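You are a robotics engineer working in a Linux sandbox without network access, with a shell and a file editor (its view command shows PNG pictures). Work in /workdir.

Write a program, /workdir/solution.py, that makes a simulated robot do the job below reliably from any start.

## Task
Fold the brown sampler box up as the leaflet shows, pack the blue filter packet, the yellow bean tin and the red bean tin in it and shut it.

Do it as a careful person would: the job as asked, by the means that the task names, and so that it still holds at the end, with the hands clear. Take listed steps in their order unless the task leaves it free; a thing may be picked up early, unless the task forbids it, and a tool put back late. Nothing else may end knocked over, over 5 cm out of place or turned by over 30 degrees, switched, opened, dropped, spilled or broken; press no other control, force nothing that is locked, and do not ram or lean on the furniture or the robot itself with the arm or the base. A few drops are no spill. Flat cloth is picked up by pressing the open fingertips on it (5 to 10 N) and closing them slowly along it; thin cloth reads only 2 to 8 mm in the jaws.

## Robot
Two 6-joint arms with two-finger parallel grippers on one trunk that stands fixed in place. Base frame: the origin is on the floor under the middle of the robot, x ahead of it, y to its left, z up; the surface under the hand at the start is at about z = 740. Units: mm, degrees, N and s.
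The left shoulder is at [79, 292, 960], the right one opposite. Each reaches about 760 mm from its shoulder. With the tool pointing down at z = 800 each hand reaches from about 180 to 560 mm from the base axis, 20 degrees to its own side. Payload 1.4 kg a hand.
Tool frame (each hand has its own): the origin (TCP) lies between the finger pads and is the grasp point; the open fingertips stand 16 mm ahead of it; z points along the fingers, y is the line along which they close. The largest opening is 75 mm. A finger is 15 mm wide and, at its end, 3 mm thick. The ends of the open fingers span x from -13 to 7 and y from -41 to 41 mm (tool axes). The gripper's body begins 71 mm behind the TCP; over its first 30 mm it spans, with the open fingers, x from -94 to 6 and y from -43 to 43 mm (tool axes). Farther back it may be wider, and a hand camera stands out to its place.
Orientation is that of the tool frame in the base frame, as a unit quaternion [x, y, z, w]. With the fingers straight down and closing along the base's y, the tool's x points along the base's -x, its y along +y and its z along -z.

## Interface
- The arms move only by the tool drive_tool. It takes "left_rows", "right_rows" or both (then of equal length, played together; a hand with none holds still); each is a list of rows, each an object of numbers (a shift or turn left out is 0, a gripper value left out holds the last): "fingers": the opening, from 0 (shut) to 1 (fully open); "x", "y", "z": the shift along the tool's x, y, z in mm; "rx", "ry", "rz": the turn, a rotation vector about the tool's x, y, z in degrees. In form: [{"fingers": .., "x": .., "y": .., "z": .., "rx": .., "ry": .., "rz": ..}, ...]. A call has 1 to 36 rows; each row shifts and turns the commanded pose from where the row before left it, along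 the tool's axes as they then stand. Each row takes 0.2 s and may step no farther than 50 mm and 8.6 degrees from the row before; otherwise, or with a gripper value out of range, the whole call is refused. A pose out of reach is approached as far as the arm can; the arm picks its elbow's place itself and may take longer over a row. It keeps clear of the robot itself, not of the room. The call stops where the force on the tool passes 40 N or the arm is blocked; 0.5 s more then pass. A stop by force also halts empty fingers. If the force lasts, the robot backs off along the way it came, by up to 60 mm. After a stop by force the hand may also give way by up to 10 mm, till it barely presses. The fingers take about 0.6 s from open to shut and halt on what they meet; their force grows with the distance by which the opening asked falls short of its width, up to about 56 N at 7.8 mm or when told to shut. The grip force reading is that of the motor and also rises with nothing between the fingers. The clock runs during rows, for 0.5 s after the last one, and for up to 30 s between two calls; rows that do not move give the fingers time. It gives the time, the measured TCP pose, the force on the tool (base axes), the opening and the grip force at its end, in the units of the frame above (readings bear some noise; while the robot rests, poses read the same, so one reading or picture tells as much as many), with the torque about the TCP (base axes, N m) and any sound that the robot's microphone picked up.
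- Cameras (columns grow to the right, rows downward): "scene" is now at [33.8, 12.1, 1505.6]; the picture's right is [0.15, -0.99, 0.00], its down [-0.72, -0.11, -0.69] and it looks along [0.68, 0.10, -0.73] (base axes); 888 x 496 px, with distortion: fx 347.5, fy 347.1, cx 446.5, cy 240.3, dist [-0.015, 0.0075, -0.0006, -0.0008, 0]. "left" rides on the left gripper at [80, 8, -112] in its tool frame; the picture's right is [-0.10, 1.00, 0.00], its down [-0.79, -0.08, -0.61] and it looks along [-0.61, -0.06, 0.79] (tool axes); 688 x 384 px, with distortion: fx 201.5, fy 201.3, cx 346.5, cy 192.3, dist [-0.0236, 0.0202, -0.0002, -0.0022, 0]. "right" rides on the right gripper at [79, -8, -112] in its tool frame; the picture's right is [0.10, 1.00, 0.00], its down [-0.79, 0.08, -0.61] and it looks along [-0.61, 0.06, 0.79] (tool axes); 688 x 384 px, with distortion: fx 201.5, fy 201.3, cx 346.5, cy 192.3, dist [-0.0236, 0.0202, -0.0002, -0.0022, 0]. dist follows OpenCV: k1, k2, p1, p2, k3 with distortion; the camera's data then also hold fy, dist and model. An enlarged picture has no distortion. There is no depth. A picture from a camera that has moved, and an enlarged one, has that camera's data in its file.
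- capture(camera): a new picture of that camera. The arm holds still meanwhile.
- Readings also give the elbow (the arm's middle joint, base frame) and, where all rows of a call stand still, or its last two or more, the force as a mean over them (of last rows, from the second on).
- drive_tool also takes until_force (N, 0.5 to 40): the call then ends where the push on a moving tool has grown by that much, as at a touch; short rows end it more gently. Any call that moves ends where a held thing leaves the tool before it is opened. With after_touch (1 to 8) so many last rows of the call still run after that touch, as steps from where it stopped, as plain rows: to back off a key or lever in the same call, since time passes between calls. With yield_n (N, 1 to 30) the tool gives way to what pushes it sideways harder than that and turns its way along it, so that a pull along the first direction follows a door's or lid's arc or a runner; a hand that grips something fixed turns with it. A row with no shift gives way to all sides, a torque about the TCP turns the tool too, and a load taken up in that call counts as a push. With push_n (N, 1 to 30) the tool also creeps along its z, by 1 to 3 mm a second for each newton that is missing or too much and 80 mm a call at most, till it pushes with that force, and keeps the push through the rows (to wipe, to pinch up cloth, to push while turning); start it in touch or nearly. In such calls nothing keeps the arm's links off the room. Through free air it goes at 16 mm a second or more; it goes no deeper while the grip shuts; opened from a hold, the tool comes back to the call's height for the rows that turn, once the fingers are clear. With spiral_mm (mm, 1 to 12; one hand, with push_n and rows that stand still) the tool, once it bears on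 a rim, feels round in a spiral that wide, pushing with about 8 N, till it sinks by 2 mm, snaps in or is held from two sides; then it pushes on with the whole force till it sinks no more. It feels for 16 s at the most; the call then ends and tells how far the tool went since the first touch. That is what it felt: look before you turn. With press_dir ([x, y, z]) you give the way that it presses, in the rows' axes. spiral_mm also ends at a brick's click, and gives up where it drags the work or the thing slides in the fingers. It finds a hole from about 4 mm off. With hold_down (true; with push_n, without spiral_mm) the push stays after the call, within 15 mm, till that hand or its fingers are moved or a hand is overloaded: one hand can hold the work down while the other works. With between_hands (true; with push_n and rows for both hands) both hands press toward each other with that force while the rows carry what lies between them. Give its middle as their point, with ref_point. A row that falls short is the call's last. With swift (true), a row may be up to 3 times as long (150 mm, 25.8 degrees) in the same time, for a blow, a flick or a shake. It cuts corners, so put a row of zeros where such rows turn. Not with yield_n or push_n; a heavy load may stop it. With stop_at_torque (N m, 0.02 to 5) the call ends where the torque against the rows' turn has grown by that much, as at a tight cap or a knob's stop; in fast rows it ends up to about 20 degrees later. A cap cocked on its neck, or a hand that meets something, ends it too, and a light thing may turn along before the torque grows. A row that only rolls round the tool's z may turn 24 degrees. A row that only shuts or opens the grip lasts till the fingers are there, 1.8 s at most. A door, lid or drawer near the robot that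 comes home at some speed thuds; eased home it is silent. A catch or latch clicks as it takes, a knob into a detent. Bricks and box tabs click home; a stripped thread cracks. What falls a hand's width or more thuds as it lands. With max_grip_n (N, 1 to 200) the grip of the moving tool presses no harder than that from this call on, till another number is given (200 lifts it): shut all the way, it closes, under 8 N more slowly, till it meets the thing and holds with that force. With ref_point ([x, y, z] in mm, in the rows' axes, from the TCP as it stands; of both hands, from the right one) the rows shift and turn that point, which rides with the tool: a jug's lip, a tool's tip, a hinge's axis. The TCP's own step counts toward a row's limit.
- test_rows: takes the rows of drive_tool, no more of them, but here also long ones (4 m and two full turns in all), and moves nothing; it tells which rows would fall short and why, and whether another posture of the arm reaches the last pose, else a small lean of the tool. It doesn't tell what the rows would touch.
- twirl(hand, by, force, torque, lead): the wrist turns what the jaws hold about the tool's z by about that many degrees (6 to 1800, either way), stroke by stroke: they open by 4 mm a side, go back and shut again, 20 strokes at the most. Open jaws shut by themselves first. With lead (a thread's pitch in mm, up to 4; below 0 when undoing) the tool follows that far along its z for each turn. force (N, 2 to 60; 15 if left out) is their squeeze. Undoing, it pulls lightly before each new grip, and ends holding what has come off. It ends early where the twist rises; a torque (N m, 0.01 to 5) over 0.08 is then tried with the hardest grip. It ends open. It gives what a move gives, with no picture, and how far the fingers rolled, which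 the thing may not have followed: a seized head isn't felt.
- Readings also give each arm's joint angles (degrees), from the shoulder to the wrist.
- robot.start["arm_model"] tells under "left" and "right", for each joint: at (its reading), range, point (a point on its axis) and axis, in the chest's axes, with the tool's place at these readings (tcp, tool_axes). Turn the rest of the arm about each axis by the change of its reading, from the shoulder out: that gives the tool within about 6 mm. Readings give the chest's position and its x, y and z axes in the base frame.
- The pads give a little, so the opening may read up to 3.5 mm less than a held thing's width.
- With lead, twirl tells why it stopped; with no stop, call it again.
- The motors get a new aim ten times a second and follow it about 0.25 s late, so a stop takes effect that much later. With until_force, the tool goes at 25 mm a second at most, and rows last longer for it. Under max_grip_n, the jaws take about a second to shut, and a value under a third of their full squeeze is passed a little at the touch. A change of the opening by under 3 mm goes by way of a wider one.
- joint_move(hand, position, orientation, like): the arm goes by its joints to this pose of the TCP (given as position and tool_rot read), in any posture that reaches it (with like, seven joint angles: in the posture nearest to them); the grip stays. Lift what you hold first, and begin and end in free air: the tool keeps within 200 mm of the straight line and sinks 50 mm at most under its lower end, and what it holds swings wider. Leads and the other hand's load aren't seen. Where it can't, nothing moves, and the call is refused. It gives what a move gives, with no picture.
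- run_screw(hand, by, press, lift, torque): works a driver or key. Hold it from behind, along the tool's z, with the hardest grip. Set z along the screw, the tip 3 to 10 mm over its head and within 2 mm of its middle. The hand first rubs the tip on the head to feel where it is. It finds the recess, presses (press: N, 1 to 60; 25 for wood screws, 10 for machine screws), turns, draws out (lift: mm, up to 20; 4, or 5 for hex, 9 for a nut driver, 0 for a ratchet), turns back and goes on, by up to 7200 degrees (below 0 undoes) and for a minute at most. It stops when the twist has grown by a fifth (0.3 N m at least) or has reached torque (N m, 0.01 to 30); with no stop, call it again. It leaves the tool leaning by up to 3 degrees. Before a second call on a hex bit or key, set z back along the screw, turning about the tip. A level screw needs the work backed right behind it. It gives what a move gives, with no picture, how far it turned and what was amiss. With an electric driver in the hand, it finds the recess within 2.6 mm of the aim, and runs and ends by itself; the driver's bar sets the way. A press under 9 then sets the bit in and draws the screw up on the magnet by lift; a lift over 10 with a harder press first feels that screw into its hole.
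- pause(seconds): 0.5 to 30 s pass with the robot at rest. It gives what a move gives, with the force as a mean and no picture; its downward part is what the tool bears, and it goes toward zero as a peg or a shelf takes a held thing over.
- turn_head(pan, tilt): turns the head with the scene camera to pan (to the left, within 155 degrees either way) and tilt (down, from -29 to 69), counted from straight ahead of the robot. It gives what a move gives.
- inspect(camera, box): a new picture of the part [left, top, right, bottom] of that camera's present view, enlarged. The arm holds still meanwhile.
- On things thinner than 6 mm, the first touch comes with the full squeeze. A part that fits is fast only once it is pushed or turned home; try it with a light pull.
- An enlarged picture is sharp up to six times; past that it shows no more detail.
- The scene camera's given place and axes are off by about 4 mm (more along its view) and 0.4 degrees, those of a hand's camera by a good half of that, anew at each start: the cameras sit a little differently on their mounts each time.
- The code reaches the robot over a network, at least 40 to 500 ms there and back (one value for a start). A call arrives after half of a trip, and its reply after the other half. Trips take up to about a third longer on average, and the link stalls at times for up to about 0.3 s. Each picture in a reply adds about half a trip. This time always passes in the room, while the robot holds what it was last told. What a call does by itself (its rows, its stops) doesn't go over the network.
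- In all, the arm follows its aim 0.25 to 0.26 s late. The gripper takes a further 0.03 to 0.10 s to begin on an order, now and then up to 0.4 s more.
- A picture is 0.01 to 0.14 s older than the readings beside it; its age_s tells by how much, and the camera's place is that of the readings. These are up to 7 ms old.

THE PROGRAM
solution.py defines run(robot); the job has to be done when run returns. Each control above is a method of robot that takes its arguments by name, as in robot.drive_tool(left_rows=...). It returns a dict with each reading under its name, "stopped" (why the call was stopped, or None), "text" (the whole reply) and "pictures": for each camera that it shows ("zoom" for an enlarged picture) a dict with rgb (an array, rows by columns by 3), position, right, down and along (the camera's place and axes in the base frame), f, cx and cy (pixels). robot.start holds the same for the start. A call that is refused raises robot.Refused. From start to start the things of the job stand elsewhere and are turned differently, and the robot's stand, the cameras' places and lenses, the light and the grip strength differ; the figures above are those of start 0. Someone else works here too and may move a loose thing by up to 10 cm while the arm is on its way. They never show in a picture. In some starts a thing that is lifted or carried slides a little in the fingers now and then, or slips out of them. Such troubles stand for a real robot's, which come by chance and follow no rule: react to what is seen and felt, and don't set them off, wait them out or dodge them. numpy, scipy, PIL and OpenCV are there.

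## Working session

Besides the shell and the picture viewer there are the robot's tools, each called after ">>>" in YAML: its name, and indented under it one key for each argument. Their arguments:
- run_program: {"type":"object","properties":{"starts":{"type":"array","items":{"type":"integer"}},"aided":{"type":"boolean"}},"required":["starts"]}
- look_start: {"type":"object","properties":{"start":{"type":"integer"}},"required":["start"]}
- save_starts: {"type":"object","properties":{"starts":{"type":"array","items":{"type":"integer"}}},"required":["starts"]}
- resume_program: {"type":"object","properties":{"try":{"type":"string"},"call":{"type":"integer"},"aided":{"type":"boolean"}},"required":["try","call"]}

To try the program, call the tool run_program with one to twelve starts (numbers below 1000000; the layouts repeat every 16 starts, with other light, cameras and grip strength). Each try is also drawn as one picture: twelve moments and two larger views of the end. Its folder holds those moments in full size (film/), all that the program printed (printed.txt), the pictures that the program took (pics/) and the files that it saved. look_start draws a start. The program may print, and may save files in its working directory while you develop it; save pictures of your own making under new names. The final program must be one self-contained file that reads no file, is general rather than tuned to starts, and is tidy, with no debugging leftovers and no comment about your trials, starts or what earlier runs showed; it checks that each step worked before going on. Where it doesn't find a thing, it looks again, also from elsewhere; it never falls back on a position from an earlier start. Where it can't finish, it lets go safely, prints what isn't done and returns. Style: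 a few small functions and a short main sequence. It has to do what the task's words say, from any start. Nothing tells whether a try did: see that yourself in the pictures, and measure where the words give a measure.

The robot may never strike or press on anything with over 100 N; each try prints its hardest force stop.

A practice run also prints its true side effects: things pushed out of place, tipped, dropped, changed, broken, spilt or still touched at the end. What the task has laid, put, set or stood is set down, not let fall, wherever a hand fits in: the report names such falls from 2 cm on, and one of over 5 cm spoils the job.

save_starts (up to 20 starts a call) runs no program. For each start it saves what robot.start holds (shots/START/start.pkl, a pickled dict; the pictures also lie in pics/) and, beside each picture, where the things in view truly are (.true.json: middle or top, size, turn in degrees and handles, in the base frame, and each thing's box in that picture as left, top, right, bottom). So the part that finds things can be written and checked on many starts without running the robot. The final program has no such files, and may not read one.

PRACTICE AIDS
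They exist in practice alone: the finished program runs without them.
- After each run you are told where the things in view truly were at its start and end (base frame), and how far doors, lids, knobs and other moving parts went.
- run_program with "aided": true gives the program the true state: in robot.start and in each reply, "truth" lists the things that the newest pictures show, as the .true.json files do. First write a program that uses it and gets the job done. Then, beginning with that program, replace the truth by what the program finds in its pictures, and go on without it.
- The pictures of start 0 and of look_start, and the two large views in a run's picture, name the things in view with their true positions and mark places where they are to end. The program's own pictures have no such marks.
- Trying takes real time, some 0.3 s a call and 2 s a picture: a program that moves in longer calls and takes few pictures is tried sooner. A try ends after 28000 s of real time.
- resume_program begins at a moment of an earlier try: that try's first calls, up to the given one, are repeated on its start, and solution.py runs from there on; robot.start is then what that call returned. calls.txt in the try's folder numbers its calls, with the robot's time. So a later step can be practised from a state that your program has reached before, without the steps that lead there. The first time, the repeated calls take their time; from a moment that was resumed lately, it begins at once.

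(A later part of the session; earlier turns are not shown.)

```bash
cd /workdir; cat core1.py
```

```text
from vis0 import *
import time,re
from types import SimpleNamespace
STIFF=np.array([350,350,400,15,15,12.])
SIG=np.r_[1,1.5,1.5,3,2,2, 15,15,15, 2.3,2.3,2.3,.25,.25,.25]
def axes(h,q):
    P,A=fk(h,q,True);s=SIDE[h]
    return P,A,[np.array([0,0,-s]),A[0][:,1],A[0][:,1],A[0][:,1],s*A[3][:,2],-s*A[4][:,0]]
def grav(h,q):
    P,A,ax=axes(h,q)
    com=[(1.5,(P[1]+P[2])/2,1),(1.0,(P[2]+P[3])/2,2),(.45,P[4],3),(.4,P[4]+A[4]@[30,0,0],4),(.65,P[4]+A[5]@[80,0,-10],5)]
    org=[P[0],P[1],P[2],P[3],P[4],P[4]]
    return np.array([sum(m*9.81*np.cross((c-org[j])/1000,[0,0,-1])@ax[j] for m,c,k in com if k>=j) for j in range(6)])
def jac(h,q):
    P,A,ax=axes(h,q);org=[P[0],P[1],P[2],P[3],P[4],P[4]]
    return np.array([np.r_[np.cross(a,(P[5]-o)/1000),a] for a,o in zip(ax,org)]).T
def Tr(r,h): return T_(Rot.from_quat(r[h+"_tool_rot"]).as_matrix(),r[h+"_position"])
def true_pose(h,x,q,g=None):
    p,R=fk(h,q+x[:6]+.065*(grav(h,q) if g is None else g));return T_(R,p+x[6:9])
def interp(A,B,n):
    rv=Rot.from_matrix(A[:3,:3].T@B[:3,:3]).as_rotvec()
    return [T_(A[:3,:3]@Rot.from_rotvec(rv*t).as_matrix(),A[:3,3]*(1-t)+B[:3,3]*t) for t in np.arange(1,n+1)/n]
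def dist(A,B): return np.linalg.norm(A[:3,3]-B[:3,3]),np.degrees(Rot.from_matrix(A[:3,:3].T@B[:3,:3]).magnitude())
def tool(tip,z,x,at=(0,0,16)):
    R=frame(z,x).as_matrix();return T_(R,np.asarray(tip,float)-R@at)
def up(T,dz): return T_(T[:3,:3],T[:3,3]+[0,0,dz])
def W(T,F=(0,0,0),at=(0,0,16),w=None):
    F=np.array(F,float);return SimpleNamespace(T=T,w=w,F=F if len(F)==6 else np.r_[F,np.cross(T[:3,:3]@at,F)/1000])
def command(h,x,T,F=np.zeros(6)):
    q=ik(h,T[:3,3]-x[6:9],T[:3,:3])
    if q is None: raise ValueError("out of reach %s %s"%(h,T[:3,3]))
    tau=jac(h,q).T@F
    q=q-x[:6]-.065*(grav(h,q)-tau)+np.degrees(tau/STIFF)
    p,R=fk(h,np.clip(q,LO+1.5,HI-1.5));return T_(R,p),q
def within(h,x,T):
    tip=ap(T,[0,0,16]);out=tip-[60,300*SIDE[h],0];ax=np.cross([0,0,-1],out);ax/=np.linalg.norm(ax)
    for a in range(0,70):
        R=Rot.from_rotvec(ax*np.radians(a)).as_matrix()@T[:3,:3];U=T_(R,tip-R@[0,0,16])
        q=ik(h,U[:3,3]-x[6:9],R)
        if q is not None and q[2]-x[2]>28 and q[3]-x[3]<86: return U
    return T
def angles(r): return {"".join(w[0] for w in t["name"][18:].split())+("f" if "flap" in t["name"] else ""):t["now"] for t in r["truth"] if "now" in t}
class Bot:
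    def __init__(s,robot,state=None):
        s.robot=robot;s.n=0;s.f=open("log.txt","w");s.states={};s.goal={};s.ang={};s.rec=[];s.t0=time.time()
        if state: s.__dict__.update(state);s.r=robot.start if "left_position" in robot.start else state["r"];return
        r=s.r=robot.start
        s.cmd={h:Tr(r,h) for h in SIDE};s.x={h:np.zeros(15) for h in SIDE}
        s.mount={h:inv(Tr(r,h))@cam_T(r["pictures"][h]) for h in SIDE};s.B=np.eye(4)
    def log(s,*a): print(s.n,*a,file=s.f,flush=True)
    def call(s,name,**kw):
        r=getattr(s.robot,name)(**kw);s.n+=1
        if "left_position" in r: s.r={k:v for k,v in r.items() if k!="pictures"}
        s.last=r;return r
    def mark(s,name):
        s.states[name]=pickle.loads(pickle.dumps({k:v for k,v in s.__dict__.items() if k not in("robot","f","states","last","rec","t0")}))
        pickle.dump(s.states,open("states.pkl","wb"));s.log("MARK",name,"t %.0f real %.0f"%(s.r["t"],time.time()-s.t0))
    def now(s,h):
        T=Tr(s.r,h);q=ik(h,T[:3,3],T[:3,:3]);F=np.r_[s.r[h+"_ft_force"],s.r[h+"_torque"]]
        return true_pose(h,s.x[h],q,grav(h,q)+(jac(h,q).T@F if np.linalg.norm(F[:3])>5 else 0))
    def aim(s,h): return s.goal.get(h) or W(true_pose(h,s.x[h],ik(h,s.cmd[h][:3,3],s.cmd[h][:3,:3])))
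    def say(s,h,tag):
        T=s.now(h);Bi=inv(s.B);G=s.aim(h).T;r=s.r
        s.log(tag,h[0],"tip",ap(Bi@T,[0,0,16]),"e",Bi[:3,:3]@(ap(T,[0,0,16])-ap(G,[0,0,16])),"%.1f"%dist(T,G)[1],"F",(Bi[:3,:3]@r[h+"_ft_force"]).round().astype(int),"w",r[h+"_grip_width"],"g",r[h+"_grip_force"],(r["stopped"] or "")[:60])
    def plan(s,h,way,step,turn):
        A=s.aim(h);out=[];worst=99
        for Bp in way if isinstance(way,list) else [way]:
            if isinstance(Bp,np.ndarray): Bp=W(Bp)
            if not isinstance(Bp,SimpleNamespace): Bp=W(A.T,A.F,w=Bp)
            d,a=dist(A.T,Bp.T);n=int(max(1,np.ceil(d/step),np.ceil(a/turn),np.abs(A.F-Bp.F)[:3].max()/5))
            for i,T in enumerate(interp(A.T,Bp.T,n)):
                C,q=command(h,s.x[h],within(h,s.x[h],T),A.F+(Bp.F-A.F)*(i+1)/n);worst=min(worst,(q-LO).min(),(HI-q).min())
                out.append((C,Bp.w if i==0 else None))
            A=Bp
        if worst<1: s.log("LIMIT",h,"%.1f"%worst)
        s.goal[h]=A;return out
    def go(s,step=30,turn=8,tag="",**kw):
        plans={h:s.plan(h,kw.pop(h),step,turn) for h in SIDE if h in kw};hands=list(plans)
        n=max(map(len,plans.values()));done=0;again=6
        while done<n:
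            rows={h:[] for h in plans};index=[]
            while done<n and len(index)<32:
                to={h:p[min(done,len(p)-1)] for h,p in plans.items()}
                k=int(max(max(np.divide(dist(s.cmd[h],C),(49,8.5))) for h,(C,w) in to.items()))+1
                for h,(C,w) in to.items():
                    for T in interp(s.cmd[h],C,k):
                        D=inv(s.cmd[h])@T;s.cmd[h]=T
                        rows[h].append(dict(zip(("x","y","z","rx","ry","rz"),map(float,np.r_[D[:3,3],np.degrees(Rot.from_matrix(D[:3,:3]).as_rotvec())]))))
                    if w is not None and done<len(plans[h]): rows[h][-k]["fingers"]=float(np.clip(w/75,0,1))
                done+=1;index+=[done]*k
            r=s.call("drive_tool",**{h+"_rows":v for h,v in rows.items()},**kw)
            odd=[l[:200] for l in r["text"].split("\n") if not l.startswith(("t:","left_","right_","chest","head pan","left joints allow","right joints allow","stop"))]
            if odd: s.log("   TEXT",odd)
            why=r["stopped"] or ""
            if again and why and ("left the tool" in why or not any(h+" hand" in why for h in hands)):
                again-=1
                s.log("   LEFT",why[:60]);row=re.search(r"row (\d+)",why);done=min(index[int(row[1])-1] if row else n,n-1)
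                for h in SIDE: plans.setdefault(h,[(s.cmd[h],None)]);s.cmd[h]=Tr(r,h)
            elif why or "out of reach" in r["text"]:
                for k in (SIDE if why else rows): s.cmd[k]=Tr(r,k);s.goal[k]=W(s.now(k))
                tag+="!";break
        if tag:
            for h in hands: s.say(h,tag)
        return r
    def jump(s,h,T,tag=""):
        T=within(h,s.x[h],T);C,q=command(h,s.x[h],T)
        r=s.call("joint_move",hand=h,position=list(map(float,C[:3,3])),orientation=list(map(float,Rot.from_matrix(C[:3,:3]).as_quat())),like=list(map(float,np.insert(q,2,0))))
        s.cmd[h]=C;s.goal[h]=W(T)
        if tag or r["stopped"]: s.say(h,tag)
    def travel(s,h,T,z=120,tag=""):
        A=s.aim(h).T;dz=740+z-ap(A,[0,0,16])[2]
        if dz>5: s.go(**{h:up(A,dz)})
        T=up(T,max(0,740+z-ap(T,[0,0,16])[2]))
        try: s.jump(h,T,tag)
        except s.robot.Refused: s.log("no jump");s.go(**{h:T})
    def tell(s,r,tag=""):
        if "truth" in r:
            ang=angles(r);s.ang.update(ang)
            b=[t for t in r["truth"] if t["name"]=="brown sampler box"]
            s.log("   SEE",tag," ".join("%s=%.1f"%kv for kv in sorted(ang.items()) if abs(kv[1])>.6),"| %s %.0f %s"%(ap(inv(s.B),b[0]["centre"]),(b[0]["yaw"]-np.degrees(np.arctan2(s.B[1,0],s.B[0,0])))%360-180,b[0]["tilt"]) if b else "")
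def peek(b,h,tag="",box=[130,70,560,312],track=False):
    r=b.call("inspect",camera=h,box=box);b.tell(r,tag)
    t=[t for t in r["truth"] if t["name"]=="brown sampler box"]
    if t and track: b.B=T_(rz(np.radians(t[0]["yaw"]-180)),np.r_[t[0]["centre"][:2],740])
    return r
def park(h): return tool([250,480*SIDE[h],990],[0,0,-1],[-1,0,0])
def crease(b,x,y,az): return b.B@T_(rz(np.radians(az)),[x,y,0])
def hand(K,xs,P,roll,s=0,depth=0,lean=0):
    r=np.radians(roll);out=np.array([np.cos(r),0,np.sin(r)]);z=np.array([np.sin(r),0,-np.cos(r)])
    R=np.column_stack([[0,xs,0],xs*out,z])@ry(np.radians(lean))
    return K@T_(R,np.array([P[0],0,P[1]])-s*out+depth*z-R@[0,0,16])
def room(b,h,T):
    try: q=command(h,b.x[h],T)[1]
    except ValueError: return -99
    return min((q-LO).min(),(HI-q).min(),q[2]-25)
def edge(L,a): a=np.radians(a);return np.array([L*np.cos(a),L*np.sin(a)+1.4])
def span(L,u,D,r):
    r=np.radians(r);p=np.array([u-D*np.sin(r),1.4+D*np.cos(r)]);d=p@[np.cos(r),np.sin(r)]
    return -d+np.sqrt(d*d-p@p+L*L)
def land(b,h,T):
    for dz in (-3,-5,-7,-9,-11):
        b.go(**{h:up(T,dz)},step=4)
        if b.r[h+"_ft_force"][2]>5: break
    return up(T,b.now(h)[2,3]-T[2,3])
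def best_side(b,h,K,rolls=(0,35)):
    return max((1,-1),key=lambda xs:min(margin(h,T[:3,3],T[:3,:3]) for T in [within(h,b.x[h],hand(K,xs,(10,0),r)) for r in rolls])-.01*abs(ik(h,*(lambda T:(T[:3,3],T[:3,:3]))(within(h,b.x[h],hand(K,xs,(10,0),0))))[5]))
def pinch(b,h,K,L,xs,a0,grip=8,first=12,press=18,roll=38,turn=8,gap=7,push=False,swift=False,split=1):
    e=edge(L,a0);w=75;T=hand(K,xs,(e[0]+gap,0),-2.2,w/2)
    b.travel(h,T,70)
    b.go(**{h:[W(up(T,e[1]+25),w=w),up(T,7)]},max_grip_n=200.)
    T=land(b,h,T)
    b.go(**{h:W(T,(0,0,-press))},tag="press")
    b.go(**{h:L-8},max_grip_n=float(first),tag="squeeze")
    w=b.r[h+"_grip_width"];at=np.array([0,-xs*(w/2+2),16]);P=ap(inv(K)@b.now(h),at)[[0,2]]
    u=e[0]-w-2;D=max(0,e[1]-2.5);way=[]
    for r in np.linspace(0,roll,int(np.ceil(roll/turn))+1)[1:]:
        v=span(L,u,D,r);way.append(W(hand(K,xs,P,r,-v/2-1),(0,0,-press),at))
    n=int(np.ceil(len(way)/split))
    for i in range(0,len(way),n):
        kw=dict(swift=True) if swift else {}
        if push: kw=dict(push_n=float(press-3),press_dir=list(map(float,b.cmd[h][:3,:3].T@[0,0,-1])))
        r=b.go(**{h:way[i:i+n]},max_grip_n=float(grip),turn=turn+.4,tag="roll v %.1f"%v,**kw)
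        if r["stopped"]: break
    if r["stopped"]: b.go(**{h:[75,up(b.aim(h).T,10)]},max_grip_n=200.)
    else: b.go(**{h:[W(hand(K,xs,P,roll,-v/2),(0,0,-8),at,w=75),hand(K,xs,P+[-4,8],roll,-39),hand(K,xs,P+[-4,14],15,-39)]},max_grip_n=200.)
    b.go(**{h:up(b.aim(h).T,50)})
    return peek(b,h,track=True)
def clamp(b,h,K,L,xs,a0,D=24,lean=0):
    tilt=float(np.clip(70-a0,-20,15))
    def width(a): m=np.radians(90-tilt-a);return D*np.tan(m)+2.8/np.cos(m)
    def pose(a,depth=None): return hand(K,xs,edge(L,a),-tilt,width(a)/2,depth or D,lean)
    D=min(D,(edge(L,a0)[1]-4)/np.cos(np.radians(tilt)))
    b.travel(h,pose(a0),80)
    b.go(**{h:[W(pose(a0,-8),w=abs(width(a0))+24),pose(a0)]},max_grip_n=200.)
    b.go(**{h:0},max_grip_n=25.,tag="grip")
    b.go(**{h:[up(pose(a),2) for a in np.linspace(a0,90-tilt,4)[1:]]+[hand(K,xs,edge(L,90)+[0,3],0,0,D,lean)]},step=8,tag="raise")
    b.go(**{h:0},max_grip_n=200.,tag="clamp")
    return D
def slide(b,h,goal):
    T=b.aim(h).T;way=[B@inv(b.B)@T for B in interp(b.B,goal,int(max(dist(b.B,goal)[0]/15,dist(b.B,goal)[1]/3))+1)]
    b.go(**{h:way},step=40,tag="slide");b.B=goal

def placed(P,at,psi): R=rz(np.radians(psi));return T_(R,np.r_[at,740]-R@[*P,0])
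class Abort(Exception): pass
def ok(r):
    if r["stopped"]: raise Abort(r["stopped"])
def hold(b,h,P,tilt=30,press=22,away=True):
    s=SIDE[h];t=np.radians(tilt)
    T=b.B@tool([*P,3.],[0,-s*np.sin(t),-np.cos(t)],[0,s,0],(7,0,16))
    b.log("HOLD",h,"%.0f"%room(b,h,T))
    off=T_(np.eye(3),[-30,120*s,0])@T if away else T
    b.travel(h,off,90);b.go(**{h:[W(up(T,75),w=0),up(T,6)]},max_grip_n=200.)
    T=land(b,h,T);b.go(**{h:W(T,(0,0,-press),(7,0,16))},tag="hold")
def stow(b,h):
    if dist(b.aim(h).T,park(h))[0]>20: b.travel(h,park(h),110)
def unhold(b,h):
    T=b.aim(h).T;b.go(**{h:[T,up(T,80),T_(T[:3,:3],T[:3,3]+[-20,80*SIDE[h],115])]},step=40);stow(b,h)
def miss(b,h,at=(0,0,16)): return ap(b.now(h),at)-ap(b.aim(h).T,at)
def over(b,h,K,L,xs,goal,dwell,most=13):
    r=L-15;w=28;at=(0,-xs*w/2,16)
    def pose(a,F=(0,0)):
        n=np.array([np.sin(np.radians(a)),-np.cos(np.radians(a))])
        return W(hand(K,xs,edge(r,a)+1.4*n,0,w/2),K[:3,:3]@[-F[0],0,-F[1]],at)
    b.go(**{h:W(hand(K,xs,edge(r,90),0),w=w)},max_grip_n=200.)
    ok(b.go(**{h:[pose(110,(5,1)),pose(130,(4.5,3))]+([pose(goal,(5.5,6)),pose(goal,(5,most))] if L>50 else [pose(150,(3,4)),pose(goal,(1,5))])},step=8,tag="over"))
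    if L<50: peek(b,h)
    if dwell: b.call("pause",seconds=dwell)
    b.go(**{h:[pose(a) for a in np.linspace(goal,100,4)[1:]]+[hand(K,xs,edge(r,90),0),hand(K,xs,edge(r+60,90),0)]},step=20)
PAN=dict(rs=(-86.5,-55,180,53),ls=(86.5,-60,0,53),rlw=(-82,-265,180,44.7),llw=(82,-268,0,44.7),lff=(-20,-316.5,-90,44.1),iw=(-45,148,90,56.2))
HOME=T_(rz(0),[385,-95,740])
def angle(b,name): return b.ang.get(name,0)+(b.ang.get("wt",0) if name=="iw" else 0)
def loosen(b,h,name,to=21):
    x,y,az,L=PAN[name]
    for i in range(5):
        a=angle(b,name);K=crease(b,x,y,az)
        if a>to: break
        b.log("TRY pinch",name);pinch(b,h,K,L,best_side(b,h,K),a,grip=12,press=22,roll=30 if a<3 else 35)
def fold(b,name,goal,dwell,P,home=None,tilt=30):
    h="right";loosen(b,h,name);x,y,az,L=PAN[name];K=crease(b,x,y,az)
    xs=max((1,-1),key=lambda xs:min(room(b,h,hand(B@inv(b.B)@K,xs,(u,30),r)) for B in (b.B,b.B if home is None else home) for u,r in((50,-15),(0,0),(-40,0))))
    b.log("TRY clamp",name,xs);clamp(b,h,K,L,xs,angle(b,name))
    if home is not None: slide(b,h,home)
    b.go(**{h:up(b.aim(h).T,-3)})
    peek(b,h,track=True);K=crease(b,x,y,az)
    hold(b,"left",P,tilt);over(b,h,K,L,xs,goal,dwell);peek(b,h,track=True);unhold(b,"left");b.mark(name)
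def ear(b,h,sx,sy,dwell=12):
    lo,hi,lean={(1,1):(-10,120,-12),(-1,1):(28,105,0),(1,-1):(-10,120,0),(-1,-1):(10,105,-15)}[sx,sy]
    def d(e): e=np.radians(e);return np.array([-sx*np.sin(e),sy*np.cos(e),0])
    def pose(e,w,z=25,F=0,rho=50):
        y=np.clip(e-5,lo,hi);R=frame([0,0,-1],sx*d(y)).as_matrix()@ry(np.radians(lean))
        return W(b.B@T_(R,np.array([sx*86.5,sy*88.2,z])+rho*d(e)-R@[0,0,16]),b.B[:3,:3]@d(e+90)*F,w=w)
    name="lr"[sx<0]+"fb"[sy<0]+"e";a=max(-8,b.ang.get(name,0))
    way=[pose(e,w,F=1.5) for e,w in ((15,None),(35,None),(55,20),(75,12),(95,None),(115,None)) if e>a]
    way+=[pose(132,17,28,2,55),pose(147,None,32,2.3,62)] if sx>0 else [pose(132,16,25,2.5,51),pose(152,None,25,3,52)]
    b.log("EAR",h,name,"%.0f"%min(room(b,h,p.T) for p in way+[pose(a,0)]))
    b.travel(h,pose(a,0).T,95)
    ok(b.go(**{h:[pose(a,38,75),pose(a,None)]},step=20,tag="astride"))
    ok(b.go(**{h:way},step=12,tag="turn"));peek(b,h)
    b.call("pause",seconds=dwell)
    b.go(**{h:[pose(130,None,28,0,54),pose(110,None,32,0,48),pose(93,None,36,0,45)]},step=20)
    b.go(**{h:0},max_grip_n=8.,tag="grip");b.go(**{h:[pose(93,None,18,0,45)]},step=6,tag="drag");peek(b,h)
    b.go(**{h:[20,20,pose(93,None,85)]},max_grip_n=200.);return peek(b,h,track=True)
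def front(b,h="left",lean=-15):
    K=crease(b,0,91.5,90);t0=50
    def inner(R,a,w,t=t0): return W(hand(K,1,edge(R,a),-t,-w/2-3,0,lean),w=w)
    def outer(u,z,t,w): return W(hand(K,1,(u,z),-t,w/2,0,lean),w=w)
    a=np.radians(angle(b,"iw"));R=56.5+53.4*np.cos(a)-(53.4*np.sin(a)-8)/1.5-1
    T=outer(124,0,t0,6).T
    b.travel(h,T,90)
    ok(b.go(**{h:[W(up(T,40),w=0),up(T,5)]},max_grip_n=200.))
    dz=land(b,h,T)[2,3]-T[2,3];b.log("FRONT dz %.1f"%dz);K=up(K,dz)
    ok(b.go(**{h:[inner(120,3.3,0),inner(R,4,0),inner(R-1,12,0),inner(R-2,22,0),inner(R-2,34,0)]},step=8,tag="under"));peek(b,"right")
    if np.linalg.norm(miss(b,h))>10: raise Abort("stuck")
    ok(b.go(**{h:[inner(R-2,48,0),inner(R-2,62,20),inner(R-2,76,20),inner(R-2,88,20),inner(R-3,72,20),inner(R-6,58,20),inner(69,52,20),inner(69,66,20),inner(69,80,20),inner(69,94,20)]},step=12,tag="up"));peek(b,"right")
    def roll(wt,iw,s,t,f,u=0,out=0):
        d=lambda a:np.array([-np.sin(np.radians(a)),np.cos(np.radians(a))])
        P=[u,54.4]+7*d(wt)+s*d(wt+iw)+1.4*d(wt+iw-90);w=max(20*(t>0),(u+1.4-P[0])/np.cos(np.radians(t)));F=f*d(wt+iw+90)
        return W(hand(K,1,P,-t,-w/2,0,lean),K[:3,:3]@[min(F[0],0)+out,0,F[1]],w=w)
    ok(b.go(**{h:[roll(12,28,11,50,5),roll(35,28,10,48,7)]},step=4,tag="one"));peek(b,"right")
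    ok(b.go(**{h:[roll(55,32,9,42,11,1),roll(45,25,9,40,4,5)]},step=4,tag="half"));peek(b,"right")
    ok(b.go(**{h:[roll(60,30,8,38,12,3)]},step=4,tag="press"));peek(b,"right")
    ok(b.go(**{h:[roll(85,35,9,36,15,2)]},step=4,tag="flat"));peek(b,"right")
    way=[roll(92,35,18,26,7,2)];K=up(K,-.3*dz);way+=[roll(92,40,30,12,4,2)];K=up(K,-.35*dz);way+=[roll(92,46,43,0,2,2)]
    ok(b.go(**{h:way},step=5,tag="down"));peek(b,"right")
    ok(b.go(**{h:[outer(2.5,z,0,w) for z,w in ((19,35),(17,31),(15,27),(15,23))]},tag="near"));peek(b,"right")
    ok(b.go(**{h:[outer(2,z,0,w) for z,w in ((16,19),(17,15),(17,11))]},tag="shut"));peek(b,"right")
    b.go(**{h:[W(outer(1.4,17,0,9.8).T,w=0),0,0]},tag="click");peek(b,"right")
    b.go(**{h:[W(outer(1.4,14,0,9.8).T,(0,0,-6))]},max_grip_n=6.,tag="ease");peek(b,"right")
    b.go(**{h:[W(outer(1.4,20,0,9.8).T,w=28),28,28]},max_grip_n=200.);peek(b,"right")
def grasp_front(b,h="left",lean=-15,press=12):
    T=hand(crease(b,0,91.5,90),1,(-3.5,20),0,0,0,lean)
    b.go(**{h:[T,0]},max_grip_n=200.);b.go(**{h:W(T,(0,0,-press))},tag="front held")
def sweep(b,name,goal,dwell,N=10,h="right",watch=True,lean=0):
    x,y,az,L=PAN[name];K=crease(b,x,y,az);r=L-16;other="left" if h=="right" else "right"
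    def pose(P,F=(0,0),t=0,w=75,xs=None):
        xs=xs or side;return W(hand(K,xs,P,-t,w/2,0,lean),K[:3,:3]@[F[0],0,F[1]],(0,-xs*w/2,16),w)
    side=max((1,-1),key=lambda xs:min(room(b,h,pose(P,t=t,xs=xs).T) for P,t in(((L+7,0),3),((-r,20),0))))
    T=pose((L+7,0),t=3).T;b.log("SWEEP",name,side,"%.0f"%room(b,h,T))
    b.travel(h,T,75)
    for i in range(5):
        b.go(**{h:[up(b.aim(h).T,5),W(up(T,40),w=75),up(T,5)]},max_grip_n=200.)
        dz=land(b,h,T)[2,3]-T[2,3]
        ok(b.go(**{h:[pose((L+7,dz),(0,-12),3),pose((L,dz),(-N-6,-12),3)]},step=4,tag="edge"))
        ok(b.go(**{h:[pose((L,dz),(-N,0),3)]+[pose(edge(L,a)-[0,1.4-dz],(-N-a/15,1),t) for a,t in ((4.5,1),(9,-1),(16,-2),(23,-3),(30,-4))]},tag="lift"))
        peek(b,other)
        if np.linalg.norm(ap(b.now(h),[0,0,16])-ap(b.aim(h).T,[0,0,16]))<20: break
    else: raise Abort("no lift")
    ok(b.go(**{h:[pose(edge(L,a)-[0,1.4],(-N,0),t,w) for a,t,w in ((37,-4,75),(44,-4,75))]},tag="lift2"))
    if watch: peek(b,other)
    if goal<90:
        ok(b.go(**{h:[pose((L*np.cos(np.radians(goal)),r),(-3,0),-3,60)]},step=7,tag="up"));peek(b,other)
        b.go(**{h:[pose((L,r),t=5,w=60),pose((L,r+50),t=5,w=60)]});return peek(b,h,track=True)
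    ok(b.go(**{h:[pose((24,r),(-N,0),-3,62),pose((12,r),(-5,0),-2,46),pose((1.4,r),(-4,0),0,30)]},step=7,tag="up"))
    if watch: peek(b,other)
    def on(a,f):
        n=np.array([np.sin(np.radians(a)),-np.cos(np.radians(a))]);return pose(edge(r,a)+1.4*n,-n*f,0,30)
    ok(b.go(**{h:[on(a,4) for a in np.linspace(90,goal,8)[1:]]},step=8,tag="over"));peek(b,other)
    if dwell: b.call("pause",seconds=dwell)
    b.go(**{h:[on(a,0) for a in np.linspace(goal,95,4)[1:]]+[pose((13,r),w=30),pose((13,r+60),w=30)]},step=20)
    peek(b,h,track=True)
def shift(b,name,goal,h="right"):
    x,y,az,L=PAN[name];K=crease(b,x,y,az);xs=best_side(b,h,K);T=hand(K,xs,(0,L-22),0)
    b.travel(h,T,80);b.go(**{h:[W(up(T,40),w=30),T,0]},max_grip_n=200.);b.go(**{h:up(T,2)},tag="clamp")
    slide(b,h,goal);b.go(**{h:[20,20,up(b.aim(h).T,50)]});peek(b,h,track=True)
def run(robot):
    b=Bot(robot,STATE)
    try:
        if STATE and STATE.get("ang"): peek(b,"right","RESUMED")
        main(b)
    except (Abort,robot.Refused) as e: b.log("ABORT",e);peek(b,"left");peek(b,"right")
```

```bash
cd /workdir; cat e12.py; cat build.py; cat lg; cat e1.py; grep -n "def " core0.py
```

```text
def main(b):
    b.go(right=75)
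    fold(b,"rs",150,15,(45,55),HOME,35)
    fold(b,"ls",150,15,(-35,55),None,35)
    if min(b.ang["rs"],b.ang["ls"])<78: return
    loosen(b,"right","iw",17);b.mark("iw")
    hold(b,"right",(0,-50),38,away=False);b.mark("held")
    ear(b,"left",1,1)
    ear(b,"left",-1,1);b.mark("ears")
    if min(b.ang["rfe"],b.ang["lfe"])<55: return
    front(b);b.mark("front")
    if b.ang["fw"]<88 or b.ang["iw"]+b.ang["wt"]<170: return
    grasp_front(b)
    T=b.aim("right").T;b.go(right=[T,up(T,90)])
    ear(b,"right",-1,-1);ear(b,"right",1,-1);b.mark("back")
    b.go(right=up(b.aim("right").T,40),left=up(b.aim("left").T,2))
    stow(b,"right")
    slide(b,"left",T_(np.eye(3),[385,15,740]));b.go(left=[35,35,up(b.aim("left").T,70)]);peek(b,"left",track=True);stow(b,"left");b.mark("moved")
    fold(b,"rlw",172,0,(45,-165),None,35)
    fold(b,"llw",172,0,(-35,-165),None,35)
    fold(b,"lff",172,10,(0,-165),None,35)
import sys,re,pickle,base64,zlib
# usage: build.py exp.py [run mark]
src=""
for f in ("lib0.py","vis0.py","core1.py",sys.argv[1]):
    src+=re.sub(r"^from (lib0|vis0|core0|core1) import \*\n","",open(f).read(),flags=re.M)+"\n"
st=None
if len(sys.argv)>2:
    st=pickle.load(open(f"runs/{sys.argv[2]}/states.pkl","rb"))[sys.argv[3]];print("resume",sys.argv[2],"call",st["n"])
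src+="import base64,zlib\nSTATE=pickle.loads(zlib.decompress(base64.b64decode(%r)))\n"%base64.b64encode(zlib.compress(pickle.dumps(st)))
open("solution.py","w").write(src)
#!/bin/bash
cut -c1-170 $(ls -d runs/* | tail -1)/log.txt | grep -v -e " press r" -e squeeze -e " roll" | sed -n "/${1:-.}/,\$p"
def run(robot):
    b=Bot(robot)
    b.move(left=park("left"),right=park("right"),step=40)
    tr=robot.start["truth"];c=true_box(tr)[:3,3]
    b.call("turn_head",pan=float(np.degrees(np.arctan2(c[1]-30,c[0]))),tilt=62.)
    r=b.call("capture",camera="scene");b.scene={k:v for k,v in r["pictures"]["scene"].items() if k!="rgb"}
    b.B=true_box(tr+r["truth"])
    for h in SIDE:
        b.call("inspect",camera=h,box=[260,130,430,225])
    b.move(fingers={"left":0,"right":0})
    for h in SIDE:
        calibrate(b,h);b.move(**{h:park(h)},step=40)
    b.mark("cal")
3:def axes(h,q):
6:def grav(h,q):
11:def Tr(r,h): return T_(Rot.from_quat(r[h+"_tool_rot"]).as_matrix(),r[h+"_position"])
13:def true_pose(h,x,q,g=None):
15:def read_pose(h,x,T):
21:def fit_arm(h,views,x0=np.zeros(15)):
23:    def res(x):
31:def interp(A,B,n):
34:def dist(A,B): return np.linalg.norm(A[:3,3]-B[:3,3]),np.degrees(Rot.from_matrix(A[:3,:3].T@B[:3,:3]).magnitude())
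35:def tool(tip,z,x,at=(0,0,16)):
38:    def __init__(s,robot,state=None):
44:    def log(s,*a): print(s.n,*a,file=s.f,flush=True)
45:    def call(s,name,**kw):
49:    def mark(s,name):
52:    def now(s,h): return true_pose(h,s.x[h],ik(h,Tr(s.r,h)[:3,3],Tr(s.r,h)[:3,:3]))
53:    def aim(s,h): return true_pose(h,s.x[h],ik(h,s.cmd[h][:3,3],s.cmd[h][:3,:3]))
54:    def move(s,step=30,turn=8,fingers={},tag="",**kw):
84:    def look(s,P=(0,0,20),w=420,tag=""):
88:    def tell(s,r,tag=""):
93:def park(h): return tool([250,480*SIDE[h],990],[0,0,-1],[-1,0,0])
94:def calibrate(b,h,n=10):
108:def dirv(az,tilt):
110:def hv(az): return dirv(az,90)
111:def bt(b,tip,z,x,at=(0,0,16)): return b.B@tool(tip,z,x,at)
112:def peek(b,h,tag="",box=[200,90,490,252]):
114:def spy(b,h,P,w=110,tag=""):
119:def pinch_pose(b,org,o,u,z,roll,lean,w,xs,F=None):
128:def jac(h,q):
132:def W(T,F=(0,0,0),at=(0,0,16),w=None):
134:def command(h,x,T,F):
140:def go(s,step=30,turn=8,tag="",quiet=False,**kw):
174:def now(s,h):
178:def pinch(b,org,o,u,z,roll,lean,w,xs,press=0,cmd=None):
181:def retruth(b,r):
184:def angles(r): return {"".join(w[0] for w in t["name"][18:].split())+("f" if "flap" in t["name"] else ""):t["now"] for t in r["truth"] if "now" in t}
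185:def clamp_pose(b,org,o,a,r,xs,lean=0,press=0,cmd=None,off=0):
191:def crease(b,x,y,az): return b.B@T_(rz(np.radians(az)),[x,y,0])
192:def hand(K,xs,P,roll,s=0,depth=0):
195:def up(T,dz): return T_(T[:3,:3],T[:3,3]+[0,0,dz])
196:def edge(L,a): a=np.radians(a);return np.array([L*np.cos(a),L*np.sin(a)+1.4])
197:def land(b,h,T):
203:def within(h,x,T):
210:def span(L,u,D,r):
213:def lift(b,h,K,L,xs,a0=0,roll=38,press=27):
232:def bend(b,h,K,L,xs,a0,over=118,tilt=15,D=22,M=.3):
233:    def width(a): m=np.radians(90-tilt-a);return D*np.tan(m)+2.8/np.cos(m)
245:def fold(b,h,name,x,y,az,L,xs,over=118):
254:def drag(b,h,goal,at=(0,-80)):
262:def resync(b,h):
265:def flatten(b,h,K,L,xs,a0,goal,roll=30,press=20,dwell=0):
271:    def way(r,w,cmd=True,F=press): return W(hand(K,xs,P,r,-w/2-np.sin(np.radians(r))*2),(0,0,-F),(0,-xs*w/2,16),w=w if cmd else None)
281:def pinch(b,h,K,L,xs,a0,grip=8,first=14,press=25,roll=38,turn=8,gap=7,inward=0,look=True):
295:def land(b,h,T):
301:def rise(b,h,z=130):
304:def over(b,h,name):
```

```bash
cd /workdir; sed -n 1,110p core0.py; cat e13.py e14.py
```

```text
from vis0 import *
import time
def axes(h,q):
    P,A=fk(h,q,True);s=SIDE[h]
    return P,A,[np.array([0,0,-s]),A[0][:,1],A[0][:,1],A[0][:,1],s*A[3][:,2],-s*A[4][:,0]]
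def grav(h,q):
    P,A,ax=axes(h,q)
    com=[(1.5,(P[1]+P[2])/2,1),(1.0,(P[2]+P[3])/2,2),(.45,P[4],3),(.4,P[4]+A[4]@[30,0,0],4),(.65,P[4]+A[5]@[80,0,-10],5)]
    org=[P[0],P[1],P[2],P[3],P[4],P[4]]
    return np.array([sum(m*9.81*np.cross((c-org[j])/1000,[0,0,-1])@ax[j] for m,c,k in com if k>=j) for j in range(6)])
def Tr(r,h): return T_(Rot.from_quat(r[h+"_tool_rot"]).as_matrix(),r[h+"_position"])
SIG=np.r_[1,1.5,1.5,3,2,2, 15,15,15, 2.3,2.3,2.3,.25,.25,.25]
def true_pose(h,x,q,g=None):
    p,R=fk(h,q+x[:6]+.065*(grav(h,q) if g is None else g));return T_(R,p+x[6:9])
def read_pose(h,x,T):
    q=ik(h,T[:3,3]-x[6:9],T[:3,:3])
    if q is None: raise ValueError("out of reach %s %s"%(h,T[:3,3]))
    q=q-x[:6]-.065*grav(h,q)
    if (q<LO).any() or (q>HI).any(): print("LIMIT",h,q)
    p,R=fk(h,q);return T_(R,p)
def fit_arm(h,views,x0=np.zeros(15)):
    G=[grav(h,q) for q,_ in views]
    def res(x):
        r=[]
        for (q,Tt),g in zip(views,G):
            T=true_pose(h,x,q,g)@twist(x[9:])
            r.append(np.r_[T[:3,3]-Tt[:3,3],5*np.degrees(Rot.from_matrix(T[:3,:3]@Tt[:3,:3].T).as_rotvec())]/.8)
        return np.r_[np.ravel(r),x/SIG]
    f=least_squares(res,x0,loss='soft_l1',f_scale=2)
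    return f.x,np.sqrt((res(f.x)[:-15].reshape(-1,6)**2).mean(0))*.8
def interp(A,B,n):
    rv=Rot.from_matrix(A[:3,:3].T@B[:3,:3]).as_rotvec()
    return [T_(A[:3,:3]@Rot.from_rotvec(rv*t).as_matrix(),A[:3,3]*(1-t)+B[:3,3]*t) for t in np.arange(1,n+1)/n]
def dist(A,B): return np.linalg.norm(A[:3,3]-B[:3,3]),np.degrees(Rot.from_matrix(A[:3,:3].T@B[:3,:3]).magnitude())
def tool(tip,z,x,at=(0,0,16)):
    R=frame(z,x).as_matrix();return T_(R,np.asarray(tip,float)-R@at)
class Bot:
    def __init__(s,robot,state=None):
        s.robot=robot;s.n=0;s.f=open("log.txt","w");s.states={}
        if state: s.__dict__.update(state);s.r=robot.start if "left_position" in robot.start else state["r"];return
        r=s.r=robot.start
        s.cmd={h:Tr(r,h) for h in SIDE};s.x={h:np.zeros(15) for h in SIDE}
        s.mount={h:inv(Tr(r,h))@cam_T(r["pictures"][h]) for h in SIDE};s.B=None
    def log(s,*a): print(s.n,*a,file=s.f,flush=True)
    def call(s,name,**kw):
        r=getattr(s.robot,name)(**kw);s.n+=1
        if "left_position" in r: s.r={k:v for k,v in r.items() if k!="pictures"}
        s.last=r;return r
    def mark(s,name):
        s.states[name]=pickle.loads(pickle.dumps({k:v for k,v in s.__dict__.items() if k not in("robot","f","states","last","rec")}))
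        pickle.dump(s.states,open("states.pkl","wb"));s.log("MARK",name)
    def now(s,h): return true_pose(h,s.x[h],ik(h,Tr(s.r,h)[:3,3],Tr(s.r,h)[:3,:3]))
    def aim(s,h): return true_pose(h,s.x[h],ik(h,s.cmd[h][:3,3],s.cmd[h][:3,:3]))
    def move(s,step=30,turn=8,fingers={},tag="",**kw):
        rows={}
        for h in SIDE:
            way=kw.pop(h,None)
            if way is None and h not in fingers: continue
            if way is None: way=[s.aim(h)]
            if isinstance(way,np.ndarray): way=[way]
            A=s.aim(h);rr=[]
            for Bp in way:
                d,a=dist(A,Bp)
                for T in interp(A,Bp,int(max(1,np.ceil(d/step),np.ceil(a/turn)))):
                    C=read_pose(h,s.x[h],T);D=inv(s.cmd[h])@C;s.cmd[h]=C
                    rr.append(dict(zip(("x","y","z","rx","ry","rz"),map(float,np.r_[D[:3,3],np.degrees(Rot.from_matrix(D[:3,:3]).as_rotvec())]))))
                A=Bp
            if h in fingers: rr[0]["fingers"]=fingers[h]
            rows[h]=rr
        n=max(map(len,rows.values()))
        for h in rows: rows[h]+=[{}]*(n-len(rows[h]))
        for i in range(0,n,36):
            r=s.call("drive_tool",**{h+"_rows":v[i:i+36] for h,v in rows.items()},**kw)
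            for h in rows:
                T=s.now(h);Bi=inv(s.B) if s.B is not None else np.eye(4)
                s.log(tag,h,"tip",ap(Bi@T,[0,0,16]),"err",Bi[:3,:3]@(T[:3,3]-s.aim(h)[:3,3]),"F",Bi[:3,:3]@r[h+"_ft_force"],"w",r[h+"_grip_width"],r["stopped"] or "","")
            odd=[l for l in r["text"].split("\n") if not l.startswith(("t:","left_","right_","chest","head pan","left joints allow","right joints allow"))]
            if odd: s.log("   TEXT",odd)
            s.rec=getattr(s,"rec",[])+[(dict(s.cmd),{k:v for k,v in s.r.items() if k not in("text","truth")})];pickle.dump(s.rec,open("rec.pkl","wb"))
            if r["stopped"]:
                for h in rows: s.cmd[h]=Tr(r,h)
                break
        return r
    def look(s,P=(0,0,20),w=420,tag=""):
        pic=s.scene;c=project(pic,ap(inv(cam_T(pic))@s.B,P));d=np.linalg.norm(ap(s.B,P)-pic["position"]);w=w/d*pic["f"]
        r=s.call("inspect",camera="scene",box=[int(c[0]-w/2),int(c[1]-w*.28),int(c[0]+w/2),int(c[1]+w*.28)])
        s.tell(r,tag);return r["pictures"]["zoom"]
    def tell(s,r,tag=""):
        if "truth" in r:
            ang={"".join(w[0] for w in t["name"][18:].split())+("f" if "flap" in t["name"] else ""):t["now"] for t in r["truth"] if "now" in t}
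            b=[t for t in r["truth"] if t["name"]=="brown sampler box"]
            s.log("   SEE",tag," ".join("%s=%.1f"%kv for kv in sorted(ang.items()) if abs(kv[1])>.6),"| %s %.0f %s"%(ap(inv(s.B),b[0]["centre"]),(b[0]["yaw"]-np.degrees(np.arctan2(s.B[1,0],s.B[0,0])))%360-180,b[0]["tilt"]) if b else "")
def park(h): return tool([250,480*SIDE[h],990],[0,0,-1],[-1,0,0])
def calibrate(b,h,n=10):
    rng=np.random.default_rng(1);views=[];c=b.B[:3,3];D=frame([0,0,-1],[-1,0,0])
    while len(views)<n:
        p=c+[rng.uniform(-130,30),rng.uniform(-100,100)+(60 if h=="left" else -40),rng.uniform(70,170)]
        W=p-[60,300*SIDE[h],0];phi=np.arctan2(W[1],W[0])
        R=Rot.from_euler('z',phi)*Rot.from_euler('xy',[rng.uniform(-35,35),rng.uniform(-40,10)],degrees=True)*D*Rot.from_euler('z',rng.uniform(-80,80),degrees=True)
        T=T_(R.as_matrix(),p)
        if margin(h,p,T[:3,:3])<10 or ap(T,[-44,0,-166])[0]>c[0]+40 or dist(T,b.cmd[h])[1]>110: continue
        b.move(**{h:T},step=40)
        pic=b.call("capture",camera=h)["pictures"][h];Tt=cam_T(pic)@inv(b.mount[h]);q=ik(h,Tt[:3,3],Tt[:3,:3])
        C,k,e,cov=fit_outline(pic,inv(true_pose(h,b.x[h],q)@twist(b.x[h][9:])@b.mount[h])@b.B)
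        if k<80: continue
        views.append((q,b.B@inv(C)@inv(b.mount[h])));b.x[h],rms=fit_arm(h,views,b.x[h])
    b.log("cal",h,b.x[h],rms);b.views=getattr(b,"views",{});b.views[h]=views
def dirv(az,tilt):
    a,t=np.radians([az,tilt]);return np.array([np.cos(a)*np.sin(t),np.sin(a)*np.sin(t),-np.cos(t)])
def hv(az): return dirv(az,90)
def rows_for(b,h,way):
    C0=Tr(b.r,h);rr=[];Q=[]
    for T in way:
        if room(b,h,T)<0: continue
        C,q=command(h,b.x[h],T);D=inv(C0)@C;C0=C;Q.append(q)
        rr.append(dict(zip(("x","y","z","rx","ry","rz"),map(float,np.r_[D[:3,3],np.degrees(Rot.from_matrix(D[:3,:3]).as_rotvec())]))))
    return rr,Q
def main(b):
    out=[];rng=np.random.default_rng(0)
    for P,xd,zd in (((330,-60,800),(0,-1,0),(0,0,-1)),((400,-40,800),(-1,0,0),(0,0,-1)),((380,-40,800),(0,-1,0),(0,.5,-.87)),((360,-40,800),(-.6,.8,0),(0,0,-1))):
        b.travel("right",tool(P,zd,xd),120);b.go(right=tool(P,zd,xd));qr=joints(b.r,"right")
        for i in range(40):
            t=np.radians(rng.choice([0,0,20,35,50]));az=np.radians(rng.uniform(20,250));x=P[0]+rng.uniform(-100,100);z=rng.uniform(760,900)
            way=[tool([x,y,z],[0,-np.sin(t),-np.cos(t)],[np.cos(az),np.sin(az),0]) for y in np.r_[330,np.arange(250,-90,-10)]]
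            rr,Q=rows_for(b,"left",way)
            if len(rr)<5: continue
            r=b.call("test_rows",left_rows=rr);out.append((qr,Q,r["text"]))
            if i<2: b.log(r["text"][:600])
    pickle.dump(out,open("probe.pkl","wb"))
def trial(b,N,tilt,step,press,lean=0,roll=0,w=75,h="right",xs=1):
    x,y,az,L=PAN["rs"];K=crease(b,x,y,az)
    def pose(P,F=(0,0),t=tilt): return W(hand(K,xs,P,-t,w/2,0,lean),K[:3,:3]@[F[0],0,F[1]],(0,-xs*w/2,16))
    T=pose((L+6,0)).T
    b.go(**{h:[up(b.aim(h).T,8),W(up(T,16),w=w),up(T,4)]})
    dz=land(b,h,T)[2,3]-T[2,3]
    b.go(**{h:[pose((L+6,dz),(0,-press)),pose((L,dz),(-N-press*.6,-press))]},step=4);F=b.r["right_ft_force"]
    b.go(**{h:[pose((L,dz),(-N,0))]+[pose(edge(L,a)-[0,1.4-dz],(-N,0),tilt-roll*a/9) for a in (4.5,9)]},step=step)
    e=ap(b.now(h),[0,0,16])-ap(b.aim(h).T,[0,0,16])
    r=b.call("inspect",camera="left",box=[130,70,560,312]);t=[t for t in r["truth"] if t["name"]=="brown sampler box"][0]
    b.B=T_(rz(np.radians(t["yaw"]-180)),np.r_[t["centre"][:2],740])
    b.log("TRIAL N",N,"tilt",tilt,"step",step,"press",press,"lean",lean,"roll",roll,"| dz %.1f"%dz,F,e,"rs",angles(r).get("rs"))
    b.go(**{h:[pose(edge(L,9),(0,0)),pose(edge(L,9)+[10,3],(0,0))]})
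def main(b):
    b.go(right=75);PAN["rs"]=(-86.5,-50,180,53)
    hold(b,"left",(45,50),38,away=False,press=26)
    K=crease(b,-86.5,-50,180);b.travel("right",hand(K,1,(60,20),0,37),75)
    for v in ((6,3,40,8),(3,3,40,5),(10,3,40,8),(6,3,1,8),(3,3,1,5),(6,3,40,8,0,6),(6,3,2,8,0,6),(6,3,40,8,-25),(6,3,40,8,12),(6,3,2,8,-10),(6,7,40,8),(3,7,40,5),(6,2,40,8),(6,4.5,40,8),(6,3,40,14),(6,3,40,8),(3,3,40,5),(4,3,2,5,0,6)):
        trial(b,*v)
```

```bash
cd /workdir; cut -c1-170 runs/050_start6/log.txt | grep -v -e " press r" -e squeeze -e " roll" | grep -e MARK -e SEE -e TEXT -e LEFT | awk 'NR>55' | cut -c1-150 | tail -50; ls runs/050_start6; ls runs/050_start6/pics | wc -l
```

```text
313    SEE  lbe=89.0 lfe=89.6 llw=18.6 ls=91.4 rbe=84.7 rlw=85.5 rs=91.3 | [ 1.  -0.1  2. ] -0 0
325    SEE  lbe=89.0 lfe=89.6 llw=34.8 ls=91.4 rbe=84.6 rlw=85.2 rs=91.3 | [-4.7  5.3  2. ] -3 0
333    SEE  lbe=89.0 lfe=89.6 llw=87.0 ls=91.4 rbe=84.5 rlw=85.2 rs=91.3 | [-2.  1.  4.] 0 2
341    TEXT ['right hand out of reach, approached as far as the arm can: row 4 (row 4: the arm would meet the other arm; short by 4.0 mm and 0.0 degre
342    SEE  iw=97.6 lbe=88.9 llw=105.7 ls=91.3 rbe=84.5 rfe=89.6 rlw=85.2 rs=91.3 | [ 1. -1.  2.] -1 0
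343    TEXT ['right hand out of reach, approached as far as the arm can: row 1 (row 1: the arm would meet the other arm; short by 16.0 mm and 1.0 degr
344    SEE  iw=97.6 lbe=88.9 llw=105.9 ls=91.3 rbe=84.5 rfe=89.6 rlw=85.2 rs=91.3 | [ 1. -1.  2.] -1 0
345    TEXT ['left hand out of reach, approached as far as the arm can: row 1 (row 1: the arm would meet the other arm; short by 14.0 mm and 3.0 degre
346    TEXT ['left hand out of reach, approached as far as the arm can: row 1 (row 1: the arm would meet the other arm; short by 36.0 mm and 1.0 degre
347 MARK llw t 635 real 1165
358    SEE  lbe=88.9 llw=60.2 ls=91.3 rbe=84.9 rfe=89.6 rlw=85.1 rs=91.3 | [48.6 24.9  1. ] -21 0
368    SEE  iw=97.5 lbe=88.9 lff=12.8 llw=60.2 ls=91.3 rbe=84.7 rlw=85.1 rs=91.3 | [ 0.  -5.4  2. ] 0 0
378    SEE  iw=97.5 lbe=88.9 lff=32.0 llw=60.1 ls=91.3 rbe=84.3 rlw=85.0 rs=91.3 | [-0.2  3.2  1. ] 1 0
386    SEE  iw=97.5 lbe=88.9 lff=88.3 llw=60.1 ls=91.3 rbe=84.2 rlw=85.0 rs=91.2 | [-0.3  6.3  2. ] -1 0
397    SEE  iw=97.5 lbe=88.9 lff=169.3 llw=60.1 ls=91.3 rbe=84.2 rlw=85.0 rs=91.2 wt=81.6 | [0. 0. 2.] 0 0
400    SEE  iw=97.5 lbe=88.9 lff=101.9 llw=60.1 ls=91.3 rbe=84.2 rlw=85.0 rs=91.2 wt=81.6 | [0. 0. 2.] 0 0
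402 MARK lff t 731 real 1329
calls.txt
film
film.png
log.txt
pics
printed.txt
solution.py
states.pkl
104
```

View /workdir/start0/pics/000_scene.png

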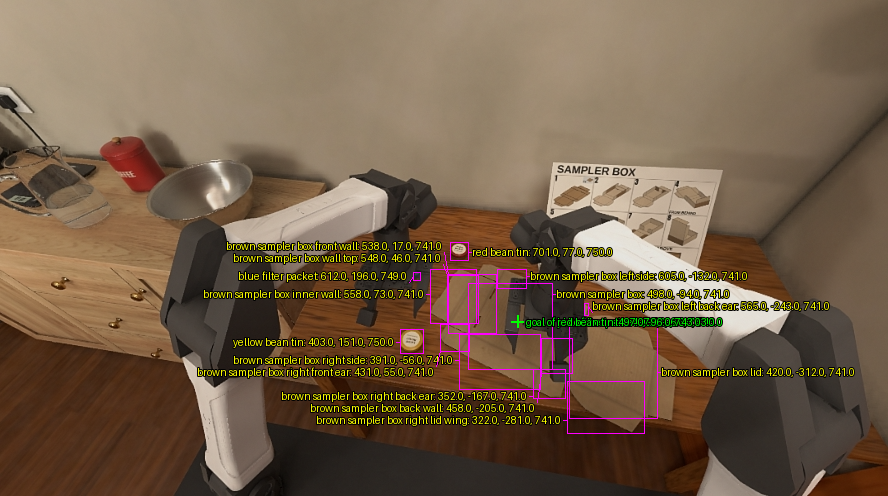

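```bash
cd /workdir; ls pics | head -30; ls tmp; ls runs | head -60 | tr '\n' ' '; ls runs/001*/pics runs/002*/pics
```

```text
005_start0.pkl
005_start4.pkl
a.png
b.png
ear2.py
ear_geo.py
fit0.png
fit1.png
fit10.png
fit11.png
fit12.png
fit13.png
fit14.png
fit15.png
fit16.png
fit17.png
fit18.png
fit19.png
fit2.png
fit20.png
fit21.png
fit22.png
fit23.png
fit24.png
fit25.png
fit26.png
fit27.png
fit28.png
fit29.png
fit3.png
fit30.png
fit31.png
fit32.png
fit33.png
fit34.png
fit35.png
fit36.png
fit37.png
fit38.png
fit39.png
fit4.png
fit40.png
fit5.png
fit6.png
fit7.png
fit8.png
fit9.png
fitcap.py
geo.py
k.py
kin0.py
mont.py
mosaic_raw.png
reach.py
reach2.py
t1.py
t2.py
t3.py
t4.py
top.py
002_start0 003_start0 004_start0 005_start0 005_start4 006_start6 007_start6 008_start6 009_start6 010_start6 011_start6 012_start6 013_start6 014_start6 015_start6 016_start6 017_start6 018_start6 019_start6 020_start6 021_start6 022_start6 023_start6 024_start6 025_start6 026_start6 027_start6 028_start6 029_start6 030_start6 031_start6 032_start6 033_start6 034_start6 035_start6 036_start6 037_start6 038_start6 039_start6 040_start6 041_start6 042_start6 043_start6 044_start6 045_start6 046_start6 047_start6 048_start6 049_start6 050_start6 runs/002_start0/pics:
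000_left.json
000_left.png
000_right.json
000_right.png
000_scene.json
000_scene.png
002_scene.json
002_scene.png
003_zoom.json
003_zoom.png
005_scene.json
005_scene.png
007_scene.json
007_scene.png
008_zoom.json
008_zoom.pngls: cannot access 'runs/001*/pics': No such file or directory
```

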